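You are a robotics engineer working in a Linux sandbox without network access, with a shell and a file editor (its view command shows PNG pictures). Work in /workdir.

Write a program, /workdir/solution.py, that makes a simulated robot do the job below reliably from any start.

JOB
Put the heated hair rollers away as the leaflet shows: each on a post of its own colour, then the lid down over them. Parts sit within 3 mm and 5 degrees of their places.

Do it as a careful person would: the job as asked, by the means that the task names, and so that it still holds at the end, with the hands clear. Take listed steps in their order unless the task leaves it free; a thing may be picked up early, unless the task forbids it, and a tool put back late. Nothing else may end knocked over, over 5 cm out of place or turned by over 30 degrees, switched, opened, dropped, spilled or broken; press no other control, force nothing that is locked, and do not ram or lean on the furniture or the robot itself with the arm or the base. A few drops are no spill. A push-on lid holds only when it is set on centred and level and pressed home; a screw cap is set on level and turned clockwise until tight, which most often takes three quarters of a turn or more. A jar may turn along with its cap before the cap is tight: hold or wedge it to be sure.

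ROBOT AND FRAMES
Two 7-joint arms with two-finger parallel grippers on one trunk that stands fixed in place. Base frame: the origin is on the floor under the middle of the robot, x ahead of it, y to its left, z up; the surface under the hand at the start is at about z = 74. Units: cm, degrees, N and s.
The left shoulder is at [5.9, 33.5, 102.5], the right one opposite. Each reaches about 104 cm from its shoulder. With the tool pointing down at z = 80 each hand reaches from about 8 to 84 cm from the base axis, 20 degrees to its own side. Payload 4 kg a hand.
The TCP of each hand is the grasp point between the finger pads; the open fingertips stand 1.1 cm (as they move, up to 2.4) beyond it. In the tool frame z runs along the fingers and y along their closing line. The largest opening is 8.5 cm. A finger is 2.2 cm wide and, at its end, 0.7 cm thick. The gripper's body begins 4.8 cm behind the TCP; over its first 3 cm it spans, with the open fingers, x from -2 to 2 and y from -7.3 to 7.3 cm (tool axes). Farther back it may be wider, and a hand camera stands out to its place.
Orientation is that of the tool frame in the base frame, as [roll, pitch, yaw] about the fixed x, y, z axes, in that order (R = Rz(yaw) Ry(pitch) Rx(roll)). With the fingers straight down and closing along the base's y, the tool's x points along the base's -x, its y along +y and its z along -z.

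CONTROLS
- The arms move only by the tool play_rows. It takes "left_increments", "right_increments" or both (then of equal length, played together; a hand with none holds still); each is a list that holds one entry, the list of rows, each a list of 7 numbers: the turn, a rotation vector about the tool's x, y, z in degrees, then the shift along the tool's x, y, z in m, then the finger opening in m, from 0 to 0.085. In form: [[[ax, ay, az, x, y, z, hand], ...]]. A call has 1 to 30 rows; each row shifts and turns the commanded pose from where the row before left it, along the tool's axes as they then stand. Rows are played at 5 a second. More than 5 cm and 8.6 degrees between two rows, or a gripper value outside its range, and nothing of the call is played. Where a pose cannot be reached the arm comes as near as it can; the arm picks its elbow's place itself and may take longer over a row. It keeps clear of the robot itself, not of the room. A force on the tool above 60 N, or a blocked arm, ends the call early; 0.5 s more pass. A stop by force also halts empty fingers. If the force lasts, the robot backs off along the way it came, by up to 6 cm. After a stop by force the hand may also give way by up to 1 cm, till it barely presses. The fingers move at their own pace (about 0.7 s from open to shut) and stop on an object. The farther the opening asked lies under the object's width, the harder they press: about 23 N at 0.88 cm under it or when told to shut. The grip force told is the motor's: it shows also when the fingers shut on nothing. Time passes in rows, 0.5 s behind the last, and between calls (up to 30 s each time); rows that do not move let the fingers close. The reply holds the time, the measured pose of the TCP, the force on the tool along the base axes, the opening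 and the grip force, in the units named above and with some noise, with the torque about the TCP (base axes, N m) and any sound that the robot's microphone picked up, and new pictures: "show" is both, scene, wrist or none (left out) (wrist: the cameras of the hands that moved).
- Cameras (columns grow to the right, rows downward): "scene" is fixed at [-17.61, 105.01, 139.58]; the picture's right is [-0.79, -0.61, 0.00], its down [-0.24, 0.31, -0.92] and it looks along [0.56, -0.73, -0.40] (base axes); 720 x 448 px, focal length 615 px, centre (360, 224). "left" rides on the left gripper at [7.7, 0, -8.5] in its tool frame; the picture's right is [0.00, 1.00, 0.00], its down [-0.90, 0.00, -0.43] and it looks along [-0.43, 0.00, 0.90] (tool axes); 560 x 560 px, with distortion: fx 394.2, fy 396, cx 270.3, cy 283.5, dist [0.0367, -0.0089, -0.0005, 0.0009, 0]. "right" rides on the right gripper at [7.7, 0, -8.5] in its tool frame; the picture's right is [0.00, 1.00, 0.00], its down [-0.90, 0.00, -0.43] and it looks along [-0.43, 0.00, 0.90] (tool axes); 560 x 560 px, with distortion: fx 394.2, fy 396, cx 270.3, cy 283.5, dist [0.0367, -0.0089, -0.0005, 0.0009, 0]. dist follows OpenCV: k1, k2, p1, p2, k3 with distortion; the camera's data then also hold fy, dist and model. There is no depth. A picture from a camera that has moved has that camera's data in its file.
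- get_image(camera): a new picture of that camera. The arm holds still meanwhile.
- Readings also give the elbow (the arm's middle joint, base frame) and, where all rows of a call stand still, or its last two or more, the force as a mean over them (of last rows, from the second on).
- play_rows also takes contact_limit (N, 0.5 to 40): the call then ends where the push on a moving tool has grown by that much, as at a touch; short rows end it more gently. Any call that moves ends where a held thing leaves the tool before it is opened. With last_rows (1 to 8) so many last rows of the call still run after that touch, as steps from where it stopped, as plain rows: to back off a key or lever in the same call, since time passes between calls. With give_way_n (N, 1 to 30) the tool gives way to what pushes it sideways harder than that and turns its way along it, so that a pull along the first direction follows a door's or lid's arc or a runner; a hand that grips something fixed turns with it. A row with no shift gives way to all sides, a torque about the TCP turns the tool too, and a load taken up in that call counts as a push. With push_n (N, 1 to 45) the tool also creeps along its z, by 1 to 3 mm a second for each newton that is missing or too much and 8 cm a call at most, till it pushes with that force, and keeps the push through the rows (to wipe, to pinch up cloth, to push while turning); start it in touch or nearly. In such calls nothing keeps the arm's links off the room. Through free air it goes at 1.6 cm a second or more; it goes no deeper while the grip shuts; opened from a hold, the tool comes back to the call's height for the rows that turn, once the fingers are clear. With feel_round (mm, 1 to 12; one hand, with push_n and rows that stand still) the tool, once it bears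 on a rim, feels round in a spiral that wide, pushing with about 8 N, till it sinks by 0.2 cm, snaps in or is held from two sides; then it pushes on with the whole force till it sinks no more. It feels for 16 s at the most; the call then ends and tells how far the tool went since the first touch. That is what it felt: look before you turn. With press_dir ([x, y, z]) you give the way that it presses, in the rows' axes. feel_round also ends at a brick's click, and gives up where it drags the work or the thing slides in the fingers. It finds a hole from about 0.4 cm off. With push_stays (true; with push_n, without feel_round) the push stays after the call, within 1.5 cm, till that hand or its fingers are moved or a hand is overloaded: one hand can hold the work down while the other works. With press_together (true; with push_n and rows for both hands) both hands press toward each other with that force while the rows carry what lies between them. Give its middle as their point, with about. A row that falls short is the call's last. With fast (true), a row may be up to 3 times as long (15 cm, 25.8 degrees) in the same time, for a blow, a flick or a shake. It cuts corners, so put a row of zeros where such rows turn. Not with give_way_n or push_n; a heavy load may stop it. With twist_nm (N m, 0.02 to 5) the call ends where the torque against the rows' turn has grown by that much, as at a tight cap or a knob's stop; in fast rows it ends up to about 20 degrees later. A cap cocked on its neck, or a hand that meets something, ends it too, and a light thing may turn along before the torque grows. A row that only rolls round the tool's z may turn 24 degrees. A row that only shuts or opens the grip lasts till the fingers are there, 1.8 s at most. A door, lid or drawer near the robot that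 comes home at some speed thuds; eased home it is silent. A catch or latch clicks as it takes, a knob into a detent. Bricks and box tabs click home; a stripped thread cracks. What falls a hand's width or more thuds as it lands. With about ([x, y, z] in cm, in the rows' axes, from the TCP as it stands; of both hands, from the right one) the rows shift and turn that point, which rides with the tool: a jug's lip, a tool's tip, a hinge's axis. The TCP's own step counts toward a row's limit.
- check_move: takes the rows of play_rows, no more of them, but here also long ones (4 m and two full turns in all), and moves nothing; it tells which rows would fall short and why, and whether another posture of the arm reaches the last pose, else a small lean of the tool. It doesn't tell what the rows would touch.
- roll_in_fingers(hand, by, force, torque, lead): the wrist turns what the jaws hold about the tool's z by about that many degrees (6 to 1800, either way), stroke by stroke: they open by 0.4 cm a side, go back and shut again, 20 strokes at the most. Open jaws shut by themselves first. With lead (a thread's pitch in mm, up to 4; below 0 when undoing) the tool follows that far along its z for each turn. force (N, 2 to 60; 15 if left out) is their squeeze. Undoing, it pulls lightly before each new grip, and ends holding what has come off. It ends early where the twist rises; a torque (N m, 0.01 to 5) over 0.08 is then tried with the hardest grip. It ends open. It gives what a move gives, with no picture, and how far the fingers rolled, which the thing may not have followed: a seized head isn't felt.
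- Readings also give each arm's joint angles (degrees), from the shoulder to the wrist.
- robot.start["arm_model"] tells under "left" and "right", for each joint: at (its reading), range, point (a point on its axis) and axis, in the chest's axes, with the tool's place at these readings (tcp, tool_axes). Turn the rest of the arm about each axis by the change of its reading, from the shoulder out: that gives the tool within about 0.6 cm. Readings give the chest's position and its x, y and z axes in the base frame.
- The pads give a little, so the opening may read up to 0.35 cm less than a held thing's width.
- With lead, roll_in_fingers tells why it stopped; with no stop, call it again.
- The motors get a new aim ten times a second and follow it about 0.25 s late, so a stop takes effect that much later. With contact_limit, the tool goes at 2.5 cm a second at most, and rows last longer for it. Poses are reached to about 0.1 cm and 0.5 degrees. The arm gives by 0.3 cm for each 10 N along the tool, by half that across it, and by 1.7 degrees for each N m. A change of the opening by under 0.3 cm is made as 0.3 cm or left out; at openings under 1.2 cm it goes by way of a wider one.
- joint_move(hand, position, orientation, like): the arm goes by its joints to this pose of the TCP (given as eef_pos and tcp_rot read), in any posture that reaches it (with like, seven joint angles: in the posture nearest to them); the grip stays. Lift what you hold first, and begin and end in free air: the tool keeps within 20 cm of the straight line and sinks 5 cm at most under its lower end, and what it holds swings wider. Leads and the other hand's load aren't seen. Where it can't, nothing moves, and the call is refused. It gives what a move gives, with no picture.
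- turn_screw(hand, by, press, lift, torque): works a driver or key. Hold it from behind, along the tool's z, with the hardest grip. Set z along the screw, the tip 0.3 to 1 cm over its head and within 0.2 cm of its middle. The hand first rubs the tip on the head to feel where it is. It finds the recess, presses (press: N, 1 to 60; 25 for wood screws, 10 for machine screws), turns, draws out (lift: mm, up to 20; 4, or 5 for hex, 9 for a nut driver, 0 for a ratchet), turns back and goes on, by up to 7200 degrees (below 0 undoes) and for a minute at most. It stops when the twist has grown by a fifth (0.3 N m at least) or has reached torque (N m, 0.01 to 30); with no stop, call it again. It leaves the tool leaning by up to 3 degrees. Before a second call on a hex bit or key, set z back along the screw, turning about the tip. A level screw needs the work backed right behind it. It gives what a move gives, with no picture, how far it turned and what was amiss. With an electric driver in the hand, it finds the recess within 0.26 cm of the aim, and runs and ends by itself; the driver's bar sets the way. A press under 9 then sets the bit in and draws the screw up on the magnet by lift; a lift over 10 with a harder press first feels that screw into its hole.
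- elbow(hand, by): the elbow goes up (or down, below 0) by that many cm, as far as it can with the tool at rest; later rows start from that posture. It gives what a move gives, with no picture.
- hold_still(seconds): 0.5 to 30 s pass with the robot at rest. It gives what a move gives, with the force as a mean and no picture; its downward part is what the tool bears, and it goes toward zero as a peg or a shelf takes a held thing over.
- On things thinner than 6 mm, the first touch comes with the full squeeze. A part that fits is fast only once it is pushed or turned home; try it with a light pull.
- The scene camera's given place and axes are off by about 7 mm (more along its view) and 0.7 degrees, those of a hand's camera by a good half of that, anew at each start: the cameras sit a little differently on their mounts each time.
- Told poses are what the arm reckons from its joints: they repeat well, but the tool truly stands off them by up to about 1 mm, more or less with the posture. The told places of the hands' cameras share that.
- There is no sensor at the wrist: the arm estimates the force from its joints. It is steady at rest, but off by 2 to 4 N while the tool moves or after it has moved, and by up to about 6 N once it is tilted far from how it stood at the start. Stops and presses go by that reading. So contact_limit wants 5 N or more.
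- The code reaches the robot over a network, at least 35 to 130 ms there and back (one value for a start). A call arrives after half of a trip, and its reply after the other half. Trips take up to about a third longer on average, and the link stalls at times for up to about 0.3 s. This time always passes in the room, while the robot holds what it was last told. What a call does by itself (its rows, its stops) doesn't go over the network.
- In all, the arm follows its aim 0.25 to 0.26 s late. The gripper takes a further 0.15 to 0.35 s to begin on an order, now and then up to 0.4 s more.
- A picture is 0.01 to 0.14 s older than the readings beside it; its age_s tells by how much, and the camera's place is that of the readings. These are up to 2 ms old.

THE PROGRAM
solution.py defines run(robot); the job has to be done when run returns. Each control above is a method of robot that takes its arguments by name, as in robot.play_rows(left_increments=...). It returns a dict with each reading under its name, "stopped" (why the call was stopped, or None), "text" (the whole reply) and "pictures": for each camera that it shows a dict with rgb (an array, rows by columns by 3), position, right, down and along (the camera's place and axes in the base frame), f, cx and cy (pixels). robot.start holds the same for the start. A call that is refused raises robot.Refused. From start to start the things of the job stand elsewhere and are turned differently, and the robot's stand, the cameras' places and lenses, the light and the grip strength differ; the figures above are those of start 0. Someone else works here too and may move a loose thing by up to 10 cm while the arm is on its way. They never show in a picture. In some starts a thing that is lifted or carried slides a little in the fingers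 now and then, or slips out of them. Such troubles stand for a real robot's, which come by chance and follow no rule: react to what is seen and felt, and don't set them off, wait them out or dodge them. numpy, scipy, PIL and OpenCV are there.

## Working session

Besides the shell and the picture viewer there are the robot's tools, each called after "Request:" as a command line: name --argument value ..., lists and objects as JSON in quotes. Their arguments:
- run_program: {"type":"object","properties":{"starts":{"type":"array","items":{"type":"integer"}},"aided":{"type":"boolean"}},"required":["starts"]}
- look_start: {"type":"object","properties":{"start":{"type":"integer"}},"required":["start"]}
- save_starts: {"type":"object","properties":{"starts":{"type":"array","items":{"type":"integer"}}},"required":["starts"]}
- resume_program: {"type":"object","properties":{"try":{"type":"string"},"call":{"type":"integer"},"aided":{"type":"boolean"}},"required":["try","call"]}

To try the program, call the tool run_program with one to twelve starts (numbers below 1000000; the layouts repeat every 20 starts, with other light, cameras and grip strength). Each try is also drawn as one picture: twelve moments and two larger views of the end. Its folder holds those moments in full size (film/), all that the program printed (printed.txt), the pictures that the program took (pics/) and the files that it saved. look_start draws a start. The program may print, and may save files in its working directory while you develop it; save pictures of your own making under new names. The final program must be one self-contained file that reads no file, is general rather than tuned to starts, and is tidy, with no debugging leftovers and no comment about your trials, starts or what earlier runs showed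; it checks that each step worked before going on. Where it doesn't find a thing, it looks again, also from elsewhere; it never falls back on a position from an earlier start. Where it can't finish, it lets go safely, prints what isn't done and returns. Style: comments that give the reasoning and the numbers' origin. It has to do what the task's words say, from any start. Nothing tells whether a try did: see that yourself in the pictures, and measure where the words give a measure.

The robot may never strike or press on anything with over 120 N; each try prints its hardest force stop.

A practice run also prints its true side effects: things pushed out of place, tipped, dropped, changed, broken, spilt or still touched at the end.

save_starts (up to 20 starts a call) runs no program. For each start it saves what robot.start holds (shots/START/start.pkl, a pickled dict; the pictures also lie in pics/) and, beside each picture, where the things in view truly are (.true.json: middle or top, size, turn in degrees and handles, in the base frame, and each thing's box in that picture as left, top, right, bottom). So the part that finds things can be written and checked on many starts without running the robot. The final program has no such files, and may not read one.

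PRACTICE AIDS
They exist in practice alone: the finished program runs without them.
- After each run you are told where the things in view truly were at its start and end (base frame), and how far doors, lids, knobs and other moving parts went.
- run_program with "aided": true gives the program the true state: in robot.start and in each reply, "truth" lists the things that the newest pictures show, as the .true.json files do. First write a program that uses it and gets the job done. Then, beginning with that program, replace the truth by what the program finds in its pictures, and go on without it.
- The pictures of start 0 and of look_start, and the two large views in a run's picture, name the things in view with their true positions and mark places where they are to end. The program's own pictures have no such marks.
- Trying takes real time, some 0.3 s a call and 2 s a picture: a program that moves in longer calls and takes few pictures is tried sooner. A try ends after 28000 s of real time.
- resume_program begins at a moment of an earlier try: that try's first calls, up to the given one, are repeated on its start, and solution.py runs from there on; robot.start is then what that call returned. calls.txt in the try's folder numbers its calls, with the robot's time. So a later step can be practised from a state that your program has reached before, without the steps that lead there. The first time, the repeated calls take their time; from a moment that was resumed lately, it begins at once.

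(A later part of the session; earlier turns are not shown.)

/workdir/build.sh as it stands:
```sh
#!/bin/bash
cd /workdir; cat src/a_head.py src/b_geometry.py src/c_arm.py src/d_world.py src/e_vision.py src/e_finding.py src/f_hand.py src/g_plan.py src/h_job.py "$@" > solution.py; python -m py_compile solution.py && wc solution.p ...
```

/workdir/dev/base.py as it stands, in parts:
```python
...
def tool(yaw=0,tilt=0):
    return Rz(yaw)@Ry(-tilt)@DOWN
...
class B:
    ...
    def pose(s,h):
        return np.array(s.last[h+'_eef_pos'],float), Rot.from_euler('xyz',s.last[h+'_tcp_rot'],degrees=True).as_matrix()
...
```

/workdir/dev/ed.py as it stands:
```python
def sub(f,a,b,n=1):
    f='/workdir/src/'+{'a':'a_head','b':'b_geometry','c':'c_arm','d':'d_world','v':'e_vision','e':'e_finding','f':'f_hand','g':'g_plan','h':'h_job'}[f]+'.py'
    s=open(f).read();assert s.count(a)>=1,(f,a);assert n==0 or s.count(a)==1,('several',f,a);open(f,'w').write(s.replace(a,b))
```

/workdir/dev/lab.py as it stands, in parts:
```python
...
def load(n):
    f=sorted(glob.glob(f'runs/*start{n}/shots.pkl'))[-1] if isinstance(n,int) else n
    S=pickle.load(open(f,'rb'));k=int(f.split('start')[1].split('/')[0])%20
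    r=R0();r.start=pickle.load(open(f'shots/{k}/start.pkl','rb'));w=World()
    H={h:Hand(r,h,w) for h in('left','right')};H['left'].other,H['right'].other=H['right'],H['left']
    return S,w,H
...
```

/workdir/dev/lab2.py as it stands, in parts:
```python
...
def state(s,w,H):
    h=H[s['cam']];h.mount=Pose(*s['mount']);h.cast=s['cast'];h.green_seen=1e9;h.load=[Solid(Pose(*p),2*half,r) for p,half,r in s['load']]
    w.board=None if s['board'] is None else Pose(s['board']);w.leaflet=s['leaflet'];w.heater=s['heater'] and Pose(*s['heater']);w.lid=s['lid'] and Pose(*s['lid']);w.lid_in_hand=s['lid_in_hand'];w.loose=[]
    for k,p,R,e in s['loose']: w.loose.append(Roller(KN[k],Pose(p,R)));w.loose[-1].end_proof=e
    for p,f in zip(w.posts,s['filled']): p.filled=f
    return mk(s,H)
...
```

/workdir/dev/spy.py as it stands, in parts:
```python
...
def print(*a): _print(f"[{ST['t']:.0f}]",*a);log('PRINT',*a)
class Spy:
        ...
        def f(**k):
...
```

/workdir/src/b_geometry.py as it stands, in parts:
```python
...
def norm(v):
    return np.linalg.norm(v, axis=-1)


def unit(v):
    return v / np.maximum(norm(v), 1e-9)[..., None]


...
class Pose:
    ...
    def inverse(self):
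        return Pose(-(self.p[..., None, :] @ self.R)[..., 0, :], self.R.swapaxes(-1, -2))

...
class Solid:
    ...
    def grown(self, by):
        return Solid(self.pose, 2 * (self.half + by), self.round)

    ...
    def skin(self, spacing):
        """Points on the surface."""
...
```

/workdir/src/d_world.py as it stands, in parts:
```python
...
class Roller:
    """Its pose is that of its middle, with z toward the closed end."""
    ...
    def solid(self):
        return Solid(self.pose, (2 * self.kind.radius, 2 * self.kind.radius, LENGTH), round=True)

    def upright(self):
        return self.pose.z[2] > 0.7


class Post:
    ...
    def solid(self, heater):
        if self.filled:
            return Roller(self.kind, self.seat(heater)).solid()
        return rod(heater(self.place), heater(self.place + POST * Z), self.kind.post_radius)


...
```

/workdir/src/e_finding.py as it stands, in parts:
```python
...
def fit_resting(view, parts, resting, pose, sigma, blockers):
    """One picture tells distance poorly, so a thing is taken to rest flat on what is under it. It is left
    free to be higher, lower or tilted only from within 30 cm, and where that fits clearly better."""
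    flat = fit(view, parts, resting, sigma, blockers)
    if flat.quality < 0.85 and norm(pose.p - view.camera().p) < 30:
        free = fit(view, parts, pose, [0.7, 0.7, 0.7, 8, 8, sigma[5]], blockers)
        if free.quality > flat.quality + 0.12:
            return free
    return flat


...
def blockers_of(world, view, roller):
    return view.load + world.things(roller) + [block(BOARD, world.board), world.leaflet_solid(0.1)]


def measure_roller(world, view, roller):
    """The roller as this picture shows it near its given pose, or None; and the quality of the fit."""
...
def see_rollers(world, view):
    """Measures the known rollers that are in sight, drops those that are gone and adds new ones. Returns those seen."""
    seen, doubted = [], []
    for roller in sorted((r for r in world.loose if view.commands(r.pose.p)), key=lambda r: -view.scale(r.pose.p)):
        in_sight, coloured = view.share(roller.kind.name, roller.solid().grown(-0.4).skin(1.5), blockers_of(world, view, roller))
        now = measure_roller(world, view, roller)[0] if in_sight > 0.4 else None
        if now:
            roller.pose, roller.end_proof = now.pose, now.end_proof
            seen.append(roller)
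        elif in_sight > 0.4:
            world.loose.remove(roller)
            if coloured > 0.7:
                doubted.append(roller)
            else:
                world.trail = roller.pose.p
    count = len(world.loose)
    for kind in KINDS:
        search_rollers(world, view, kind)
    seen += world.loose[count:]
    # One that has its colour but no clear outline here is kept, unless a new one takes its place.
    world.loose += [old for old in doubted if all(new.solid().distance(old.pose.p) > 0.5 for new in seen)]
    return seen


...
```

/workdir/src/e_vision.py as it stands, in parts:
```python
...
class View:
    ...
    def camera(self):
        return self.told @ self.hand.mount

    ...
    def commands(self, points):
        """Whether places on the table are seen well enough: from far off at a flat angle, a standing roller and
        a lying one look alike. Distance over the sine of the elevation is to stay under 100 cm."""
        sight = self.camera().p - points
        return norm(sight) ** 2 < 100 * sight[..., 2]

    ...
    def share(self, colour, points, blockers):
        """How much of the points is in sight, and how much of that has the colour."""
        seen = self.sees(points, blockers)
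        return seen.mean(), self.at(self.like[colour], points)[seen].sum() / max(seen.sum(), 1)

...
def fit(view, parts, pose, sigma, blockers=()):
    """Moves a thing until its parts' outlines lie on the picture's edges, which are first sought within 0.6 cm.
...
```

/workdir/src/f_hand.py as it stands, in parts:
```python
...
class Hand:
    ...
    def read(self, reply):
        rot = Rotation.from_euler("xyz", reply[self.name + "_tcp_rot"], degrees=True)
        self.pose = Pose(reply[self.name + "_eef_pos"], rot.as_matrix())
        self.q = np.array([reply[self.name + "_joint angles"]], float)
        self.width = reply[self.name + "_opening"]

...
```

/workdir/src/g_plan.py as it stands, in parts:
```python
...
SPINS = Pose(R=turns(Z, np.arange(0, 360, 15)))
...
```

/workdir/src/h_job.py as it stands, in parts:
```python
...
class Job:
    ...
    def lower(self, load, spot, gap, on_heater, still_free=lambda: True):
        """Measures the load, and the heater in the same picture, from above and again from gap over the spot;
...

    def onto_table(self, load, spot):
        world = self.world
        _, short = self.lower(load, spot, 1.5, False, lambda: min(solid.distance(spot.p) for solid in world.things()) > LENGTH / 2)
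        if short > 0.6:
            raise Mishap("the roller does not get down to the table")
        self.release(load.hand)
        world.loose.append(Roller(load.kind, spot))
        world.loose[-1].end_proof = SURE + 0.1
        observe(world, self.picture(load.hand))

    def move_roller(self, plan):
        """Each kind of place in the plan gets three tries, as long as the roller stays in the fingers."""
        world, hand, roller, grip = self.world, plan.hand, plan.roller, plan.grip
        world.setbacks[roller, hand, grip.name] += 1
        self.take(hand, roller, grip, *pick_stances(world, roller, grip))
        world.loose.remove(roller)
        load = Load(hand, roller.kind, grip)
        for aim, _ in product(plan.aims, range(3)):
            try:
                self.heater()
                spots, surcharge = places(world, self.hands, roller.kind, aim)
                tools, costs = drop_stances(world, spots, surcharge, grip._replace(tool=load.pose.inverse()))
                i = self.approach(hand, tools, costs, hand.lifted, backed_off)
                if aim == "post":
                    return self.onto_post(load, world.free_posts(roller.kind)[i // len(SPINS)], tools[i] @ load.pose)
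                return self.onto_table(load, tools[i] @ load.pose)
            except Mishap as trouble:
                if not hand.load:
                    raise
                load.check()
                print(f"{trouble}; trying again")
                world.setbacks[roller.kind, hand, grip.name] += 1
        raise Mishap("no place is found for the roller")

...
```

View /workdir/view/a.jpg

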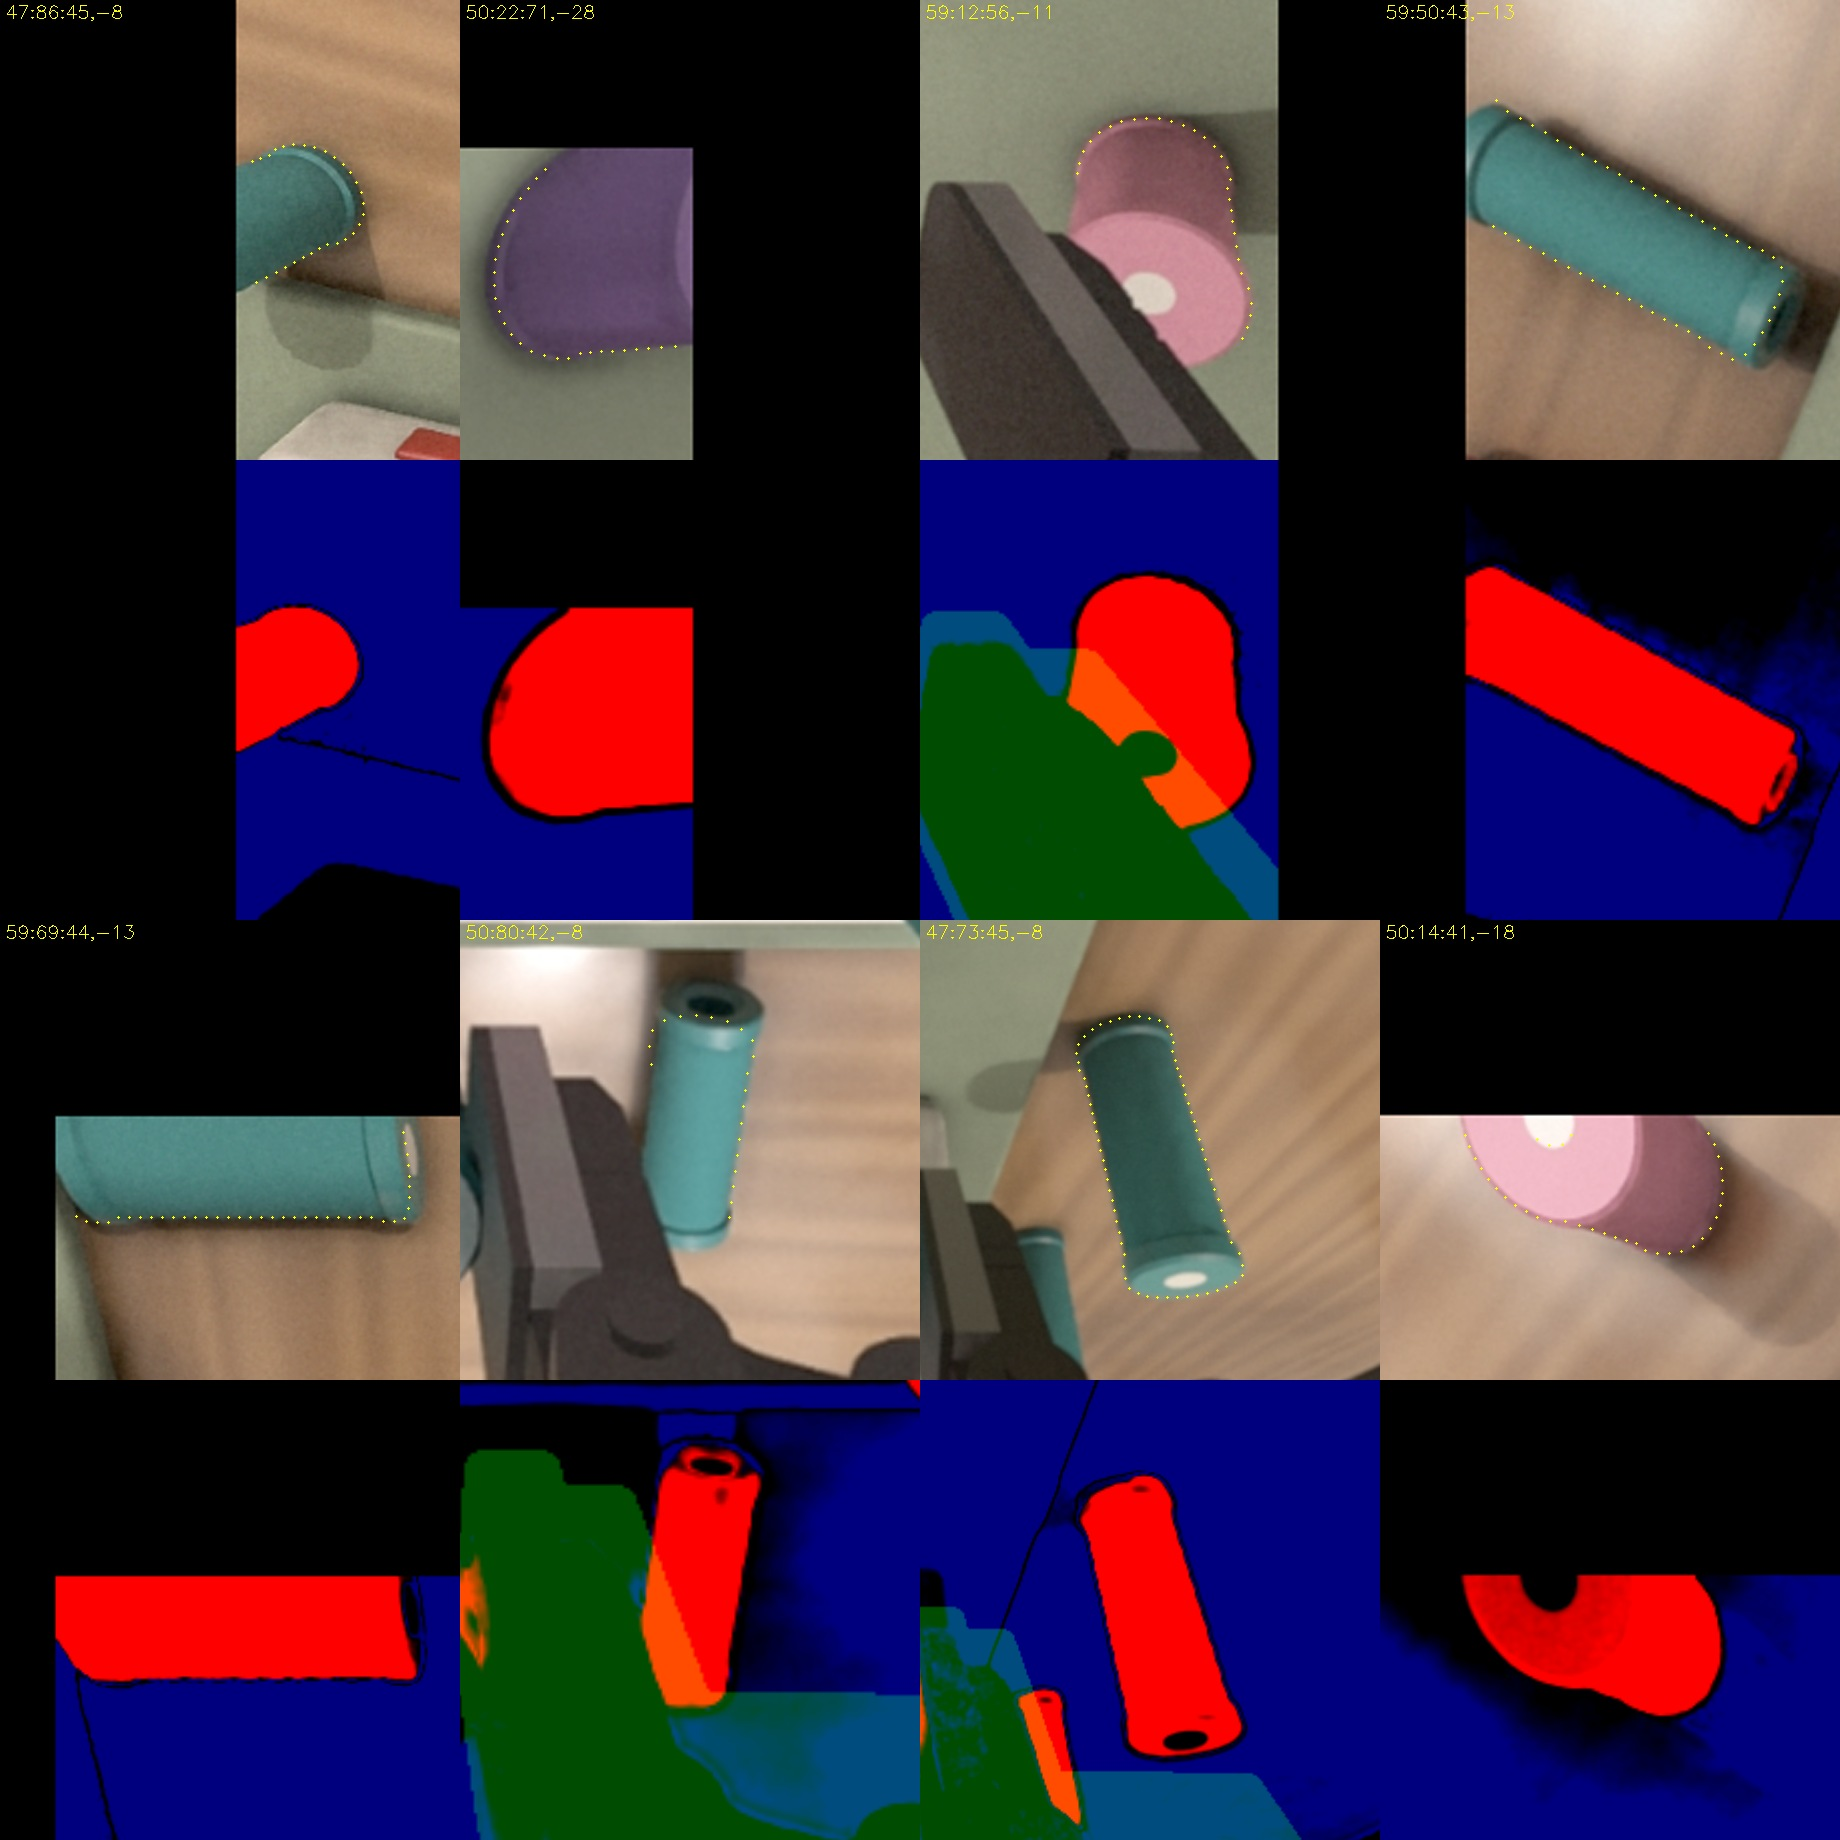

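```bash
cd /workdir && export OMP_NUM_THREADS=1 && cat > dev/m2.py <<'E'
# every measurement of a known roller: visibility, quality, error (started from the stored pose)
exec(open('dev/lab2.py').read())
out=[]
for n in eval(sys.argv[1]):
    S,w,H=load(n)
    for i,s in enumerate(S):
        if i<12 or not s['truth'] or s['lid_in_hand']: continue
        v=state(s,w,H)
        for o in w.loose:
            if not v.commands(o.pose.p): continue
            T=[t for t in s['truth'] if o.kind.name in t['name']]
            if not T: continue
            t=min(T,key=lambda t:norm(o.pose.p-t['centre']))
            if norm(o.pose.p-t['centre'])>1.5: continue
            bl=blockers_of(w,v,o);ins,col=v.share(o.kind.name,o.solid().grown(-0.4).skin(1.5),bl)
            if ins<=.4: continue
            Q.clear();r,q=measure_roller(w,v,o)
            loc=v.tool.inverse()(o.pose.p)
            target=s['tag']=='take' and abs(loc[1])<1.5 and norm(loc)<14
            out.append(dict(n=n,i=i,tag=s['tag'],k=o.kind.name,up=o.upright(),ins=ins,col=col,target=target,d=norm(o.pose.p-v.camera().p),el=unit(v.camera().p-o.pose.p)[2],
               ok=r is not None,err=r and r.pose.p-t['centre'],fits=[(int(f.matched),float(f.quality),norm(f.pose.p-t['centre'])) for f in Q],p=o.pose.p))
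pickle.dump(out,open(sys.argv[2],'wb'))
E
(python dev/m2.py "[41,44,43,45]" view/m2a.pkl & python dev/m2.py "[47,50,53,59]" view/m2b.pkl; wait)
cat > dev/m3.py <<'E'
import pickle,numpy as np
np.set_printoptions(precision=2,suppress=True,linewidth=200)
D=sum((pickle.load(open(f'view/m2{c}.pkl','rb')) for c in 'ab'),[])
T=[d for d in D if d['target']]
print('targets',len(T),'in sight pct',np.percentile([d['ins'] for d in T],[0,1,5,25,50]),'q',np.percentile([d['fits'][0][1] for d in T],[0,1,5,25,50]),'err',np.percentile([np.linalg.norm(d['err']) for d in T if d['ok']],[50,90,99,100]))
for lo,hi in((.4,.6),(.6,.75),(.75,.9),(.9,1.01)):
    E=[d for d in D if lo<d['ins']<=hi];e=[d['fits'][0][2] for d in E if d['ok']]
    print(lo,hi,len(E),'failed',sum(not d['ok'] for d in E),'flat err',np.percentile(e,[50,90,99,100]))
for lo,hi in((0,.6),(.6,.7),(.7,.8),(.8,.9),(.9,2)):
    E=[d for d in D if lo<d['fits'][0][1]<=hi and d['ins']>.75];e=[d['fits'][0][2] for d in E]
    if e: print('q',lo,hi,len(E),'flat err',np.percentile(e,[50,90,99,100]))
for d in D:
    if d['ins']>.75 and (not d['ok'] or np.linalg.norm(d['err'])>.35) or d['target'] and not d['ok']: print(f"{d['n']}:{d['i']}:{d['p'][0]:.0f},{d['p'][1]:.0f}",d['tag'],d['k'],d['up'],d['target'],np.array([d['ins'],d['col'],d['d'],d['el']]),d['err'],np.array(d['fits']).ravel())
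E
python dev/m3.py
```

```text
targets 301 in sight pct [0.63 0.9  1.   1.   1.  ] q [0.53 0.62 0.79 0.9  0.95] err [0.07 0.16 0.32 0.45]
0.4 0.6 95 failed 20 flat err [0.13 0.32 0.73 1.03]
0.6 0.75 70 failed 6 flat err [0.11 0.35 0.52 0.67]
0.75 0.9 77 failed 1 flat err [0.11 0.23 0.44 0.6 ]
0.9 1.01 756 failed 1 flat err [0.08 0.17 0.32 1.02]
q 0 0.6 2 flat err [0.53 0.92 1.01 1.02]
q 0.6 0.7 4 flat err [0.27 0.32 0.33 0.33]
q 0.7 0.8 21 flat err [0.11 0.24 0.52 0.57]
q 0.8 0.9 155 flat err [0.09 0.18 0.36 0.39]
q 0.9 2 651 flat err [0.08 0.16 0.26 0.6 ]
44:23:71,-23 take pink True True [ 0.63  0.74 22.99  0.81] None [22.    0.61  0.31 21.    0.58  0.23]
43:42:64,-7 onto_post pink True False [ 0.82  1.   34.37  0.74] [-0.06 -0.39 -0.01] [31.    0.89  0.39]
45:24:45,-9 take teal False False [ 1.    1.   26.42  0.93] [ 0.24 -0.14 -0.41] [47.    0.84  0.26 55.    0.98  0.49]
47:15:63,-19 take purple True True [ 1.    0.7  22.71  0.94] None [39.    0.58  0.04 33.    0.66  0.61]
47:22:62,-10 lower pink True False [ 0.9   0.98 26.85  0.87] [-0.1  -0.15 -0.35] [35.    0.83  0.04 29.    0.97  0.39]
47:73:45,-8 lower teal True False [ 1.    1.   19.76  0.45] [-0.28  0.49 -0.1 ] [59.    0.84  0.38 68.    1.    0.57]
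47:75:75,-22 take teal True False [ 0.78  1.   23.55  0.8 ] None [21.    0.84  0.04 24.    0.96  0.15]
50:21:79,-26 onto_post pink True False [ 0.87  1.   41.07  0.63] [ 0.38 -0.46  0.01] [27.    0.96  0.6 ]
50:87:42,-8 take teal False True [ 1.    0.81 21.38  0.73] [-0.43  0.09 -0.05] [34.    0.53  1.02 47.    0.66  0.45]
59:15:56,-12 take pink True False [ 1.    0.97 25.44  0.9 ] [-0.16  0.16 -0.32] [49.    0.82  0.12 46.    0.96  0.39]
59:16:56,-12 take pink True True [ 0.93  0.99 21.81  0.83] [-0.1   0.15 -0.31] [39.    0.7   0.2  40.    0.87  0.36]
59:50:43,-13 take teal False False [ 0.95  1.   27.22  0.9 ] [-0.69 -0.21 -0.76] [42.    0.79  0.57 50.    0.95  1.05]
```

```bash
cd /workdir && cat > /tmp/e.py <<'E'
exec(open('/workdir/dev/ed.py').read())
sub('e','''    free to be higher, lower or tilted only from within 30 cm, and where that fits clearly better."""
    flat = fit(view, parts, resting, sigma, blockers)
    if flat.quality < 0.85 and norm(pose.p - view.camera().p) < 30:
        free = fit(view, parts, pose, [0.7, 0.7, 0.7, 8, 8, sigma[5]], blockers)
        if free.quality > flat.quality + 0.12:
            return free''','''    free to be higher, lower or tilted only from within 30 cm, and where that fits clearly better."""
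    flat = fit(view, parts, resting, sigma, blockers)
    if flat.quality < 0.75 and norm(pose.p - view.camera().p) < 30:
        free = fit(view, parts, pose, [0.7, 0.7, 0.7, 8, 8, sigma[5]], blockers)
        if free.quality > flat.quality + 0.18:
            return free''')
sub('e','''        now = measure_roller(world, view, roller)[0] if in_sight > 0.4 else None
        if now:
            roller.pose, roller.end_proof = now.pose, now.end_proof
            seen.append(roller)
        elif in_sight > 0.4:
            world.loose.remove(roller)
            if coloured > 0.7:''','''        now = measure_roller(world, view, roller)[0] if in_sight > 0.75 else None     # half an outline fits in many places
        if now:
            roller.pose, roller.end_proof = now.pose, now.end_proof
            seen.append(roller)
        elif in_sight > 0.75 or in_sight > 0.4 and coloured < 0.5:
            world.loose.remove(roller)
            if coloured > 0.5:''')
sub('h','''    def onto_table(self, load, spot):
        world = self.world
        _, short = self.lower(load, spot, 1.5,''','''    def onto_table(self, load, place, spot):
        world = self.world
        _, short = self.lower(load, spot, 1.5,''')
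sub('h','world.loose.append(Roller(load.kind, spot))','world.loose.append(Roller(load.kind, place))')
sub('h','return self.onto_table(load, tools[i] @ load.pose)','return self.onto_table(load, spots[i // len(SPINS)], tools[i] @ load.pose)')
E
python /tmp/e.py; grep -n "grip.tool\|roller.pose" src/g_plan.py
```

```text
16:    if abs(roller.pose.z[2]) < 0.7:
30:    tools = spots[:, None] @ SPINS @ grip.tool
42:    return stances(world, join(roller.pose), grip, grip.width + WIDER_TO_TAKE, roller)
115:        if roller not in own and min(norm(roller.pose.p - o.pose.p) for o in own) < 10:
```

```bash
cd /workdir && ./build.sh dev/spy.py
```

```text
 1740 11276 91495 solution.py
```

Request:
run_program --starts '[60,62,66,68,69,71]' --aided true

```text
start 60: the program ran to its end; ended at 729 s after 440 calls; force stops 0; side effects: none; picture: runs/010_start60/film.png
truly, at the start (base frame, cm): roller heater middle [58.5, 10.0, 79.4], turned -90.0 degrees; large purple roller middle [42.9, -9.4, 77.1], turned 111.0 degrees; large purple roller middle [57.9, -24.1, 78.1], turned -102.0 degrees; large purple roller middle [78.0, -13.7, 78.1], turned -166.0 degrees; large purple roller middle [71.0, 12.8, 78.1], turned -64.0 degrees; medium pink roller middle [43.8, -23.3, 75.5], turned 3.0 degrees; medium pink roller middle [57.4, -14.3, 78.1], turned -90.0 degrees; medium pink roller middle [79.4, -24.0, 78.1], turned -4.0 degrees; medium pink roller middle [58.2, -5.4, 78.1], turned -7.0 degrees; small teal roller middle [51.4, -9.7, 78.1], turned 139.0 degrees; small teal roller middle [46.3, 4.9, 77.1], turned 14.0 degrees; small teal roller middle [64.6, -20.2, 78.1], turned -179.0 degrees; small teal roller middle [66.2, -12.8, 78.1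], turned -107.0 degrees; small teal roller middle [71.4, -28.1, 75.1], turned -178.0 degrees; clear roller lid middle [60.0, 38.6, 80.3], turned 155.0 degrees; roller board middle [64.0, 10.0, 74.5], turned -90.0 degrees
truly, at the end (base frame, cm): roller heater middle [58.5, 10.0, 79.4], turned -90.0 degrees; large purple roller middle [63.5, 12.8, 82.3], turned 171.0 degrees; large purple roller middle [63.5, 1.7, 82.3], turned -102.0 degrees; large purple roller middle [63.5, 7.3, 82.3], turned -139.0 degrees; large purple roller middle [63.5, 18.2, 82.3], turned -4.0 degrees; medium pink roller middle [58.1, 7.3, 82.3], turned 180.0 degrees; medium pink roller middle [58.1, 1.8, 82.3], turned -149.0 degrees; medium pink roller middle [58.1, 18.2, 82.3], turned 26.0 degrees; medium pink roller middle [58.1, 12.8, 82.3], turned -82.0 degrees; small teal roller middle [53.2, 1.3, 82.3], turned 139.0 degrees; small teal roller middle [53.2, 14.4, 82.3], turned 58.0 degrees; small teal roller middle [53.2, 10.1, 82.3], turned -120.0 degrees; small teal roller middle [53.2, 18.8, 82.3], turned -91.0 degrees; small teal roller middle [53.2, 5.6, 82.3], turned -1.0 degrees; clear roller lid middle [58.6, 10.1, 83.7], turned 90.0 degrees
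[729] Done: all rollers are on their posts and the lid is down.
[729] cpu 78 views 96

start 62: the program ran to its end; ended at 792 s after 471 calls; force stops 0; side effects: none; picture: runs/010_start62/film.png
truly, at the start (base frame, cm): roller heater middle [58.5, 5.0, 79.4], turned -90.0 degrees; large purple roller middle [42.4, 4.3, 75.9], turned 78.0 degrees; large purple roller middle [57.4, -28.5, 78.1], turned 22.0 degrees; large purple roller middle [68.9, -32.0, 77.1], turned 114.0 degrees; large purple roller middle [77.1, 11.9, 78.1], turned 80.0 degrees; medium pink roller middle [44.1, -14.6, 77.1], turned 150.0 degrees; medium pink roller middle [53.2, -13.8, 78.1], turned 31.0 degrees; medium pink roller middle [75.7, -22.3, 78.1], turned 99.0 degrees; medium pink roller middle [60.0, -10.7, 78.1], turned -61.0 degrees; small teal roller middle [49.2, -20.6, 78.1], turned 57.0 degrees; small teal roller middle [49.8, -33.2, 75.1], turned -174.0 degrees; small teal roller middle [83.8, -21.7, 75.1], turned -4.0 degrees; small teal roller middle [76.6, -14.1, 78.1], turned 50.0 degrees; small teal roller middle [62.5, -17.0, 78.1], turned 117.0 degrees; clear roller lid middle [65.0, 33.9, 80.3], turned -107.0 degrees; roller board middle [64.0, 5.0, 74.5], turned -90.0 degrees
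truly, at the end (base frame, cm): roller heater middle [58.5, 5.0, 79.4], turned -90.0 degrees; large purple roller middle [63.5, 2.3, 82.3], turned -3.0 degrees; large purple roller middle [63.5, 7.8, 82.3], turned 38.0 degrees; large purple roller middle [63.6, -3.2, 82.3], turned 159.0 degrees; large purple roller middle [63.5, 13.3, 82.3], turned 36.0 degrees; medium pink roller middle [58.1, -3.3, 82.3], turned 165.0 degrees; medium pink roller middle [58.1, 7.7, 82.3], turned -45.0 degrees; medium pink roller middle [58.1, 13.3, 82.3], turned 100.0 degrees; medium pink roller middle [58.1, 2.2, 82.3], turned 29.0 degrees; small teal roller middle [53.2, 5.0, 82.3], turned 57.0 degrees; small teal roller middle [53.2, 9.4, 82.3], turned -36.0 degrees; small teal roller middle [53.2, 0.6, 82.3], turned 0.0 degrees; small teal roller middle [53.2, 13.9, 82.3], turned 51.0 degrees; small teal roller middle [53.2, -3.8, 82.3], turned 118.0 degrees; clear roller lid middle [58.6, 5.1, 83.7], turned -90.0 degrees
[792] Done: all rollers are on their posts and the lid is down.
[792] cpu 79 views 102

start 66: the program ran to its end; ended at 850 s after 507 calls; force stops 0; side effects: none; picture: runs/010_start66/film.png
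truly, at the start (base frame, cm): roller heater middle [58.5, 20.0, 79.4], turned -90.0 degrees; large purple roller middle [57.5, -10.1, 78.1], turned -8.0 degrees; large purple roller middle [44.1, 4.5, 77.1], turned -35.0 degrees; large purple roller middle [64.0, -4.3, 78.1], turned -90.0 degrees; large purple roller middle [72.4, 20.8, 78.1], turned -66.0 degrees; medium pink roller middle [43.6, -3.2, 77.1], turned -168.0 degrees; medium pink roller middle [50.7, -18.9, 75.5], turned 4.0 degrees; medium pink roller middle [77.9, -9.5, 78.1], turned 3.0 degrees; medium pink roller middle [65.6, -18.1, 75.5], turned 0.0 degrees; small teal roller middle [51.9, -1.1, 78.1], turned 127.0 degrees; small teal roller middle [53.9, -19.7, 75.1], turned -87.0 degrees; small teal roller middle [61.1, 3.3, 78.1], turned 44.0 degrees; small teal roller middle [73.8, 9.5, 78.1], turned 10.0 degrees; small teal roller middle [76.0, -16.3, 77.1], turned 25.0 degrees; clear roller lid middle [63.9, 54.1, 80.3], turned -109.0 degrees; roller board middle [64.0, 20.0, 74.5], turned -90.0 degrees
truly, at the end (base frame, cm): roller heater middle [58.5, 20.0, 79.4], turned -90.0 degrees; large purple roller middle [63.5, 17.3, 82.3], turned -7.0 degrees; large purple roller middle [63.5, 22.8, 82.3], turned -2.0 degrees; large purple roller middle [63.5, 11.8, 82.3], turned -90.0 degrees; large purple roller middle [63.5, 28.3, 82.3], turned -17.0 degrees; medium pink roller middle [58.1, 11.7, 82.3], turned -123.0 degrees; medium pink roller middle [58.1, 17.2, 82.3], turned 101.0 degrees; medium pink roller middle [58.1, 22.7, 82.3], turned 33.0 degrees; medium pink roller middle [58.1, 28.3, 82.3], turned -168.0 degrees; small teal roller middle [53.2, 11.2, 82.3], turned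 171.0 degrees; small teal roller middle [53.2, 24.4, 82.3], turned 15.0 degrees; small teal roller middle [53.2, 28.8, 82.3], turned 135.0 degrees; small teal roller middle [53.2, 15.6, 82.3], turned -34.0 degrees; small teal roller middle [53.2, 20.0, 82.3], turned 9.0 degrees; clear roller lid middle [58.5, 20.1, 83.7], turned -90.0 degrees
[180] what was to be gripped is not seen where it was; planning anew
[787] the lid has left the fingers; planning anew
[850] Done: all rollers are on their posts and the lid is down.
[850] cpu 87 views 108

start 68: the program ran to its end; ended at 938 s after 559 calls; force stops 0; side effects: none; picture: runs/010_start68/film.png
truly, at the start (base frame, cm): roller heater middle [58.5, 15.0, 79.4], turned -90.0 degrees; large purple roller middle [43.4, -4.9, 77.1], turned -117.0 degrees; large purple roller middle [55.1, -10.9, 78.1], turned -79.0 degrees; large purple roller middle [71.1, -11.6, 78.1], turned 151.0 degrees; large purple roller middle [79.5, 21.9, 78.1], turned -86.0 degrees; medium pink roller middle [52.4, -23.9, 75.5], turned -4.0 degrees; medium pink roller middle [45.5, 2.6, 77.1], turned -137.0 degrees; medium pink roller middle [63.3, -15.6, 78.1], turned 54.0 degrees; medium pink roller middle [58.7, -21.5, 77.1], turned -42.0 degrees; small teal roller middle [48.6, -7.2, 78.1], turned -98.0 degrees; small teal roller middle [44.7, 11.6, 77.1], turned 24.0 degrees; small teal roller middle [84.0, -15.6, 75.1], turned 82.0 degrees; small teal roller middle [78.9, 12.5, 78.1], turned 136.0 degrees; small teal roller middle [75.0, -18.5, 78.1], turned 116.0 degrees; clear roller lid middle [62.3, 44.0, 80.3], turned -58.0 degrees; roller board middle [64.0, 15.0, 74.5], turned -90.0 degrees
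truly, at the end (base frame, cm): roller heater middle [58.5, 15.0, 79.4], turned -90.0 degrees; large purple roller middle [63.5, 17.8, 82.3], turned -73.0 degrees; large purple roller middle [63.5, 6.7, 82.3], turned -49.0 degrees; large purple roller middle [63.5, 12.2, 82.3], turned 16.0 degrees; large purple roller middle [63.5, 23.2, 82.3], turned -101.0 degrees; medium pink roller middle [58.1, 17.7, 82.3], turned -150.0 degrees; medium pink roller middle [58.1, 23.3, 82.3], turned 13.0 degrees; medium pink roller middle [58.1, 12.2, 82.3], turned 162.0 degrees; medium pink roller middle [58.1, 6.7, 82.3], turned -72.0 degrees; small teal roller middle [53.2, 15.0, 82.3], turned -53.0 degrees; small teal roller middle [53.2, 6.2, 82.3], turned 25.0 degrees; small teal roller middle [53.2, 10.6, 82.3], turned 79.0 degrees; small teal roller middle [53.2, 23.8, 82.3], turned 91.0 degrees; small teal roller middle [53.2, 19.3, 82.3], turned 145.0 degrees; clear roller lid middle [58.6, 15.0, 83.7], turned -90.0 degrees
[114] the purple roller has left the fingers; planning anew
[485] the pink roller has left the fingers; planning anew
[530] the pink roller has left the fingers; planning anew
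[938] Done: all rollers are on their posts and the lid is down.
[938] cpu 106 views 117

start 69: the program ran to its end; ended at 733 s after 446 calls; force stops 0; side effects: none; picture: runs/010_start69/film.png
truly, at the start (base frame, cm): roller heater middle [62.2, 9.0, 79.4], turned 71.0 degrees; large purple roller middle [44.4, 0.8, 77.1], turned 120.0 degrees; large purple roller middle [57.4, -26.1, 78.1], turned -90.0 degrees; large purple roller middle [73.1, -18.5, 78.1], turned 18.0 degrees; large purple roller middle [78.5, 10.9, 78.1], turned 73.0 degrees; medium pink roller middle [51.1, -33.6, 75.5], turned 0.0 degrees; medium pink roller middle [57.4, -13.9, 78.1], turned 47.0 degrees; medium pink roller middle [79.9, -21.1, 78.1], turned 40.0 degrees; medium pink roller middle [64.3, -25.2, 78.1], turned 93.0 degrees; small teal roller middle [43.8, -5.1, 75.1], turned -94.0 degrees; small teal roller middle [50.2, -20.1, 78.1], turned -108.0 degrees; small teal roller middle [79.4, -26.0, 78.1], turned -39.0 degrees; small teal roller middle [66.1, -13.4, 78.1], turned 169.0 degrees; small teal roller middle [73.7, -31.6, 77.1], turned 61.0 degrees; clear roller lid middle [61.9, 38.9, 80.3], turned -174.0 degrees; roller board middle [64.0, 5.0, 74.5], turned -90.0 degrees
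truly, at the end (base frame, cm): roller heater middle [62.2, 9.0, 79.4], turned 71.0 degrees; large purple roller middle [56.5, 8.0, 82.3], turned 147.0 degrees; large purple roller middle [54.8, 2.9, 82.3], turned -64.0 degrees; large purple roller middle [58.3, 13.2, 82.3], turned 89.0 degrees; large purple roller middle [60.2, 18.5, 82.3], turned 8.0 degrees; medium pink roller middle [63.5, 11.5, 82.3], turned 88.0 degrees; medium pink roller middle [59.8, 1.1, 82.3], turned 73.0 degrees; medium pink roller middle [65.3, 16.6, 82.3], turned -9.0 degrees; medium pink roller middle [61.6, 6.2, 82.3], turned 134.0 degrees; small teal roller middle [70.1, 15.6, 82.3], turned 100.0 degrees; small teal roller middle [68.6, 11.5, 82.3], turned -82.0 degrees; small teal roller middle [65.8, 3.1, 82.3], turned 16.0 degrees; small teal roller middle [67.2, 7.2, 82.3], turned 138.0 degrees; small teal roller middle [64.3, -1.0, 82.3], turned 102.0 degrees; clear roller lid middle [62.1, 9.0, 83.7], turned -109.0 degrees
[733] Done: all rollers are on their posts and the lid is down.
[733] cpu 70 views 100

start 71: the program ran to its end; ended at 1527 s after 910 calls; force stops 0; side effects: none; picture: runs/010_start71/film.png
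truly, at the start (base frame, cm): roller heater middle [58.5, 15.0, 79.4], turned -90.0 degrees; large purple roller middle [50.8, -2.5, 78.1], turned -90.0 degrees; large purple roller middle [55.4, -24.8, 75.9], turned 179.0 degrees; large purple roller middle [80.1, -11.7, 78.1], turned 136.0 degrees; large purple roller middle [76.9, 13.8, 78.1], turned -49.0 degrees; medium pink roller middle [56.9, -13.6, 78.1], turned 152.0 degrees; medium pink roller middle [56.2, -5.5, 78.1], turned -99.0 degrees; medium pink roller middle [68.6, -23.1, 75.5], turned 1.0 degrees; medium pink roller middle [72.2, -12.5, 78.1], turned 104.0 degrees; small teal roller middle [41.3, -5.6, 77.1], turned -166.0 degrees; small teal roller middle [43.6, 3.9, 75.1], turned -91.0 degrees; small teal roller middle [64.7, -10.8, 78.1], turned 39.0 degrees; small teal roller middle [65.6, -4.5, 78.1], turned 51.0 degrees; small teal roller middle [80.2, -18.5, 78.1], turned -27.0 degrees; clear roller lid middle [63.3, 47.4, 80.3], turned -141.0 degrees; roller board middle [64.0, 15.0, 74.5], turned -90.0 degrees
truly, at the end (base frame, cm): roller heater middle [58.5, 15.0, 79.4], turned -90.0 degrees; large purple roller middle [63.5, 12.2, 82.3], turned -55.0 degrees; large purple roller middle [63.5, 17.8, 82.3], turned 80.0 degrees; large purple roller middle [63.5, 6.7, 82.3], turned -149.0 degrees; large purple roller middle [63.5, 23.3, 82.3], turned -83.0 degrees; medium pink roller middle [58.1, 12.2, 82.3], turned -163.0 degrees; medium pink roller middle [58.1, 23.3, 82.3], turned 46.0 degrees; medium pink roller middle [58.1, 17.7, 82.3], turned 169.0 degrees; medium pink roller middle [58.1, 6.7, 82.3], turned 120.0 degrees; small teal roller middle [53.2, 6.2, 82.3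], turned -166.0 degrees; small teal roller middle [53.2, 23.8, 82.3], turned 34.0 degrees; small teal roller middle [53.2, 10.6, 82.3], turned 84.0 degrees; small teal roller middle [53.2, 19.4, 82.3], turned -13.0 degrees; small teal roller middle [53.2, 15.0, 82.3], turned 16.0 degrees; clear roller lid middle [58.6, 14.9, 83.7], turned 90.0 degrees
[143] what was to be gripped is not seen where it was; planning anew
[298] the purple roller has left the fingers; planning anew
[349] the purple roller has left the fingers; planning anew
[872] the teal roller has left the fingers; planning anew
[1002] the lid has left the fingers; planning anew
[1097] the lid does not go down; planning anew
[1527] Not done: the lid is not seen down.
[1527] cpu 183 views 208
```

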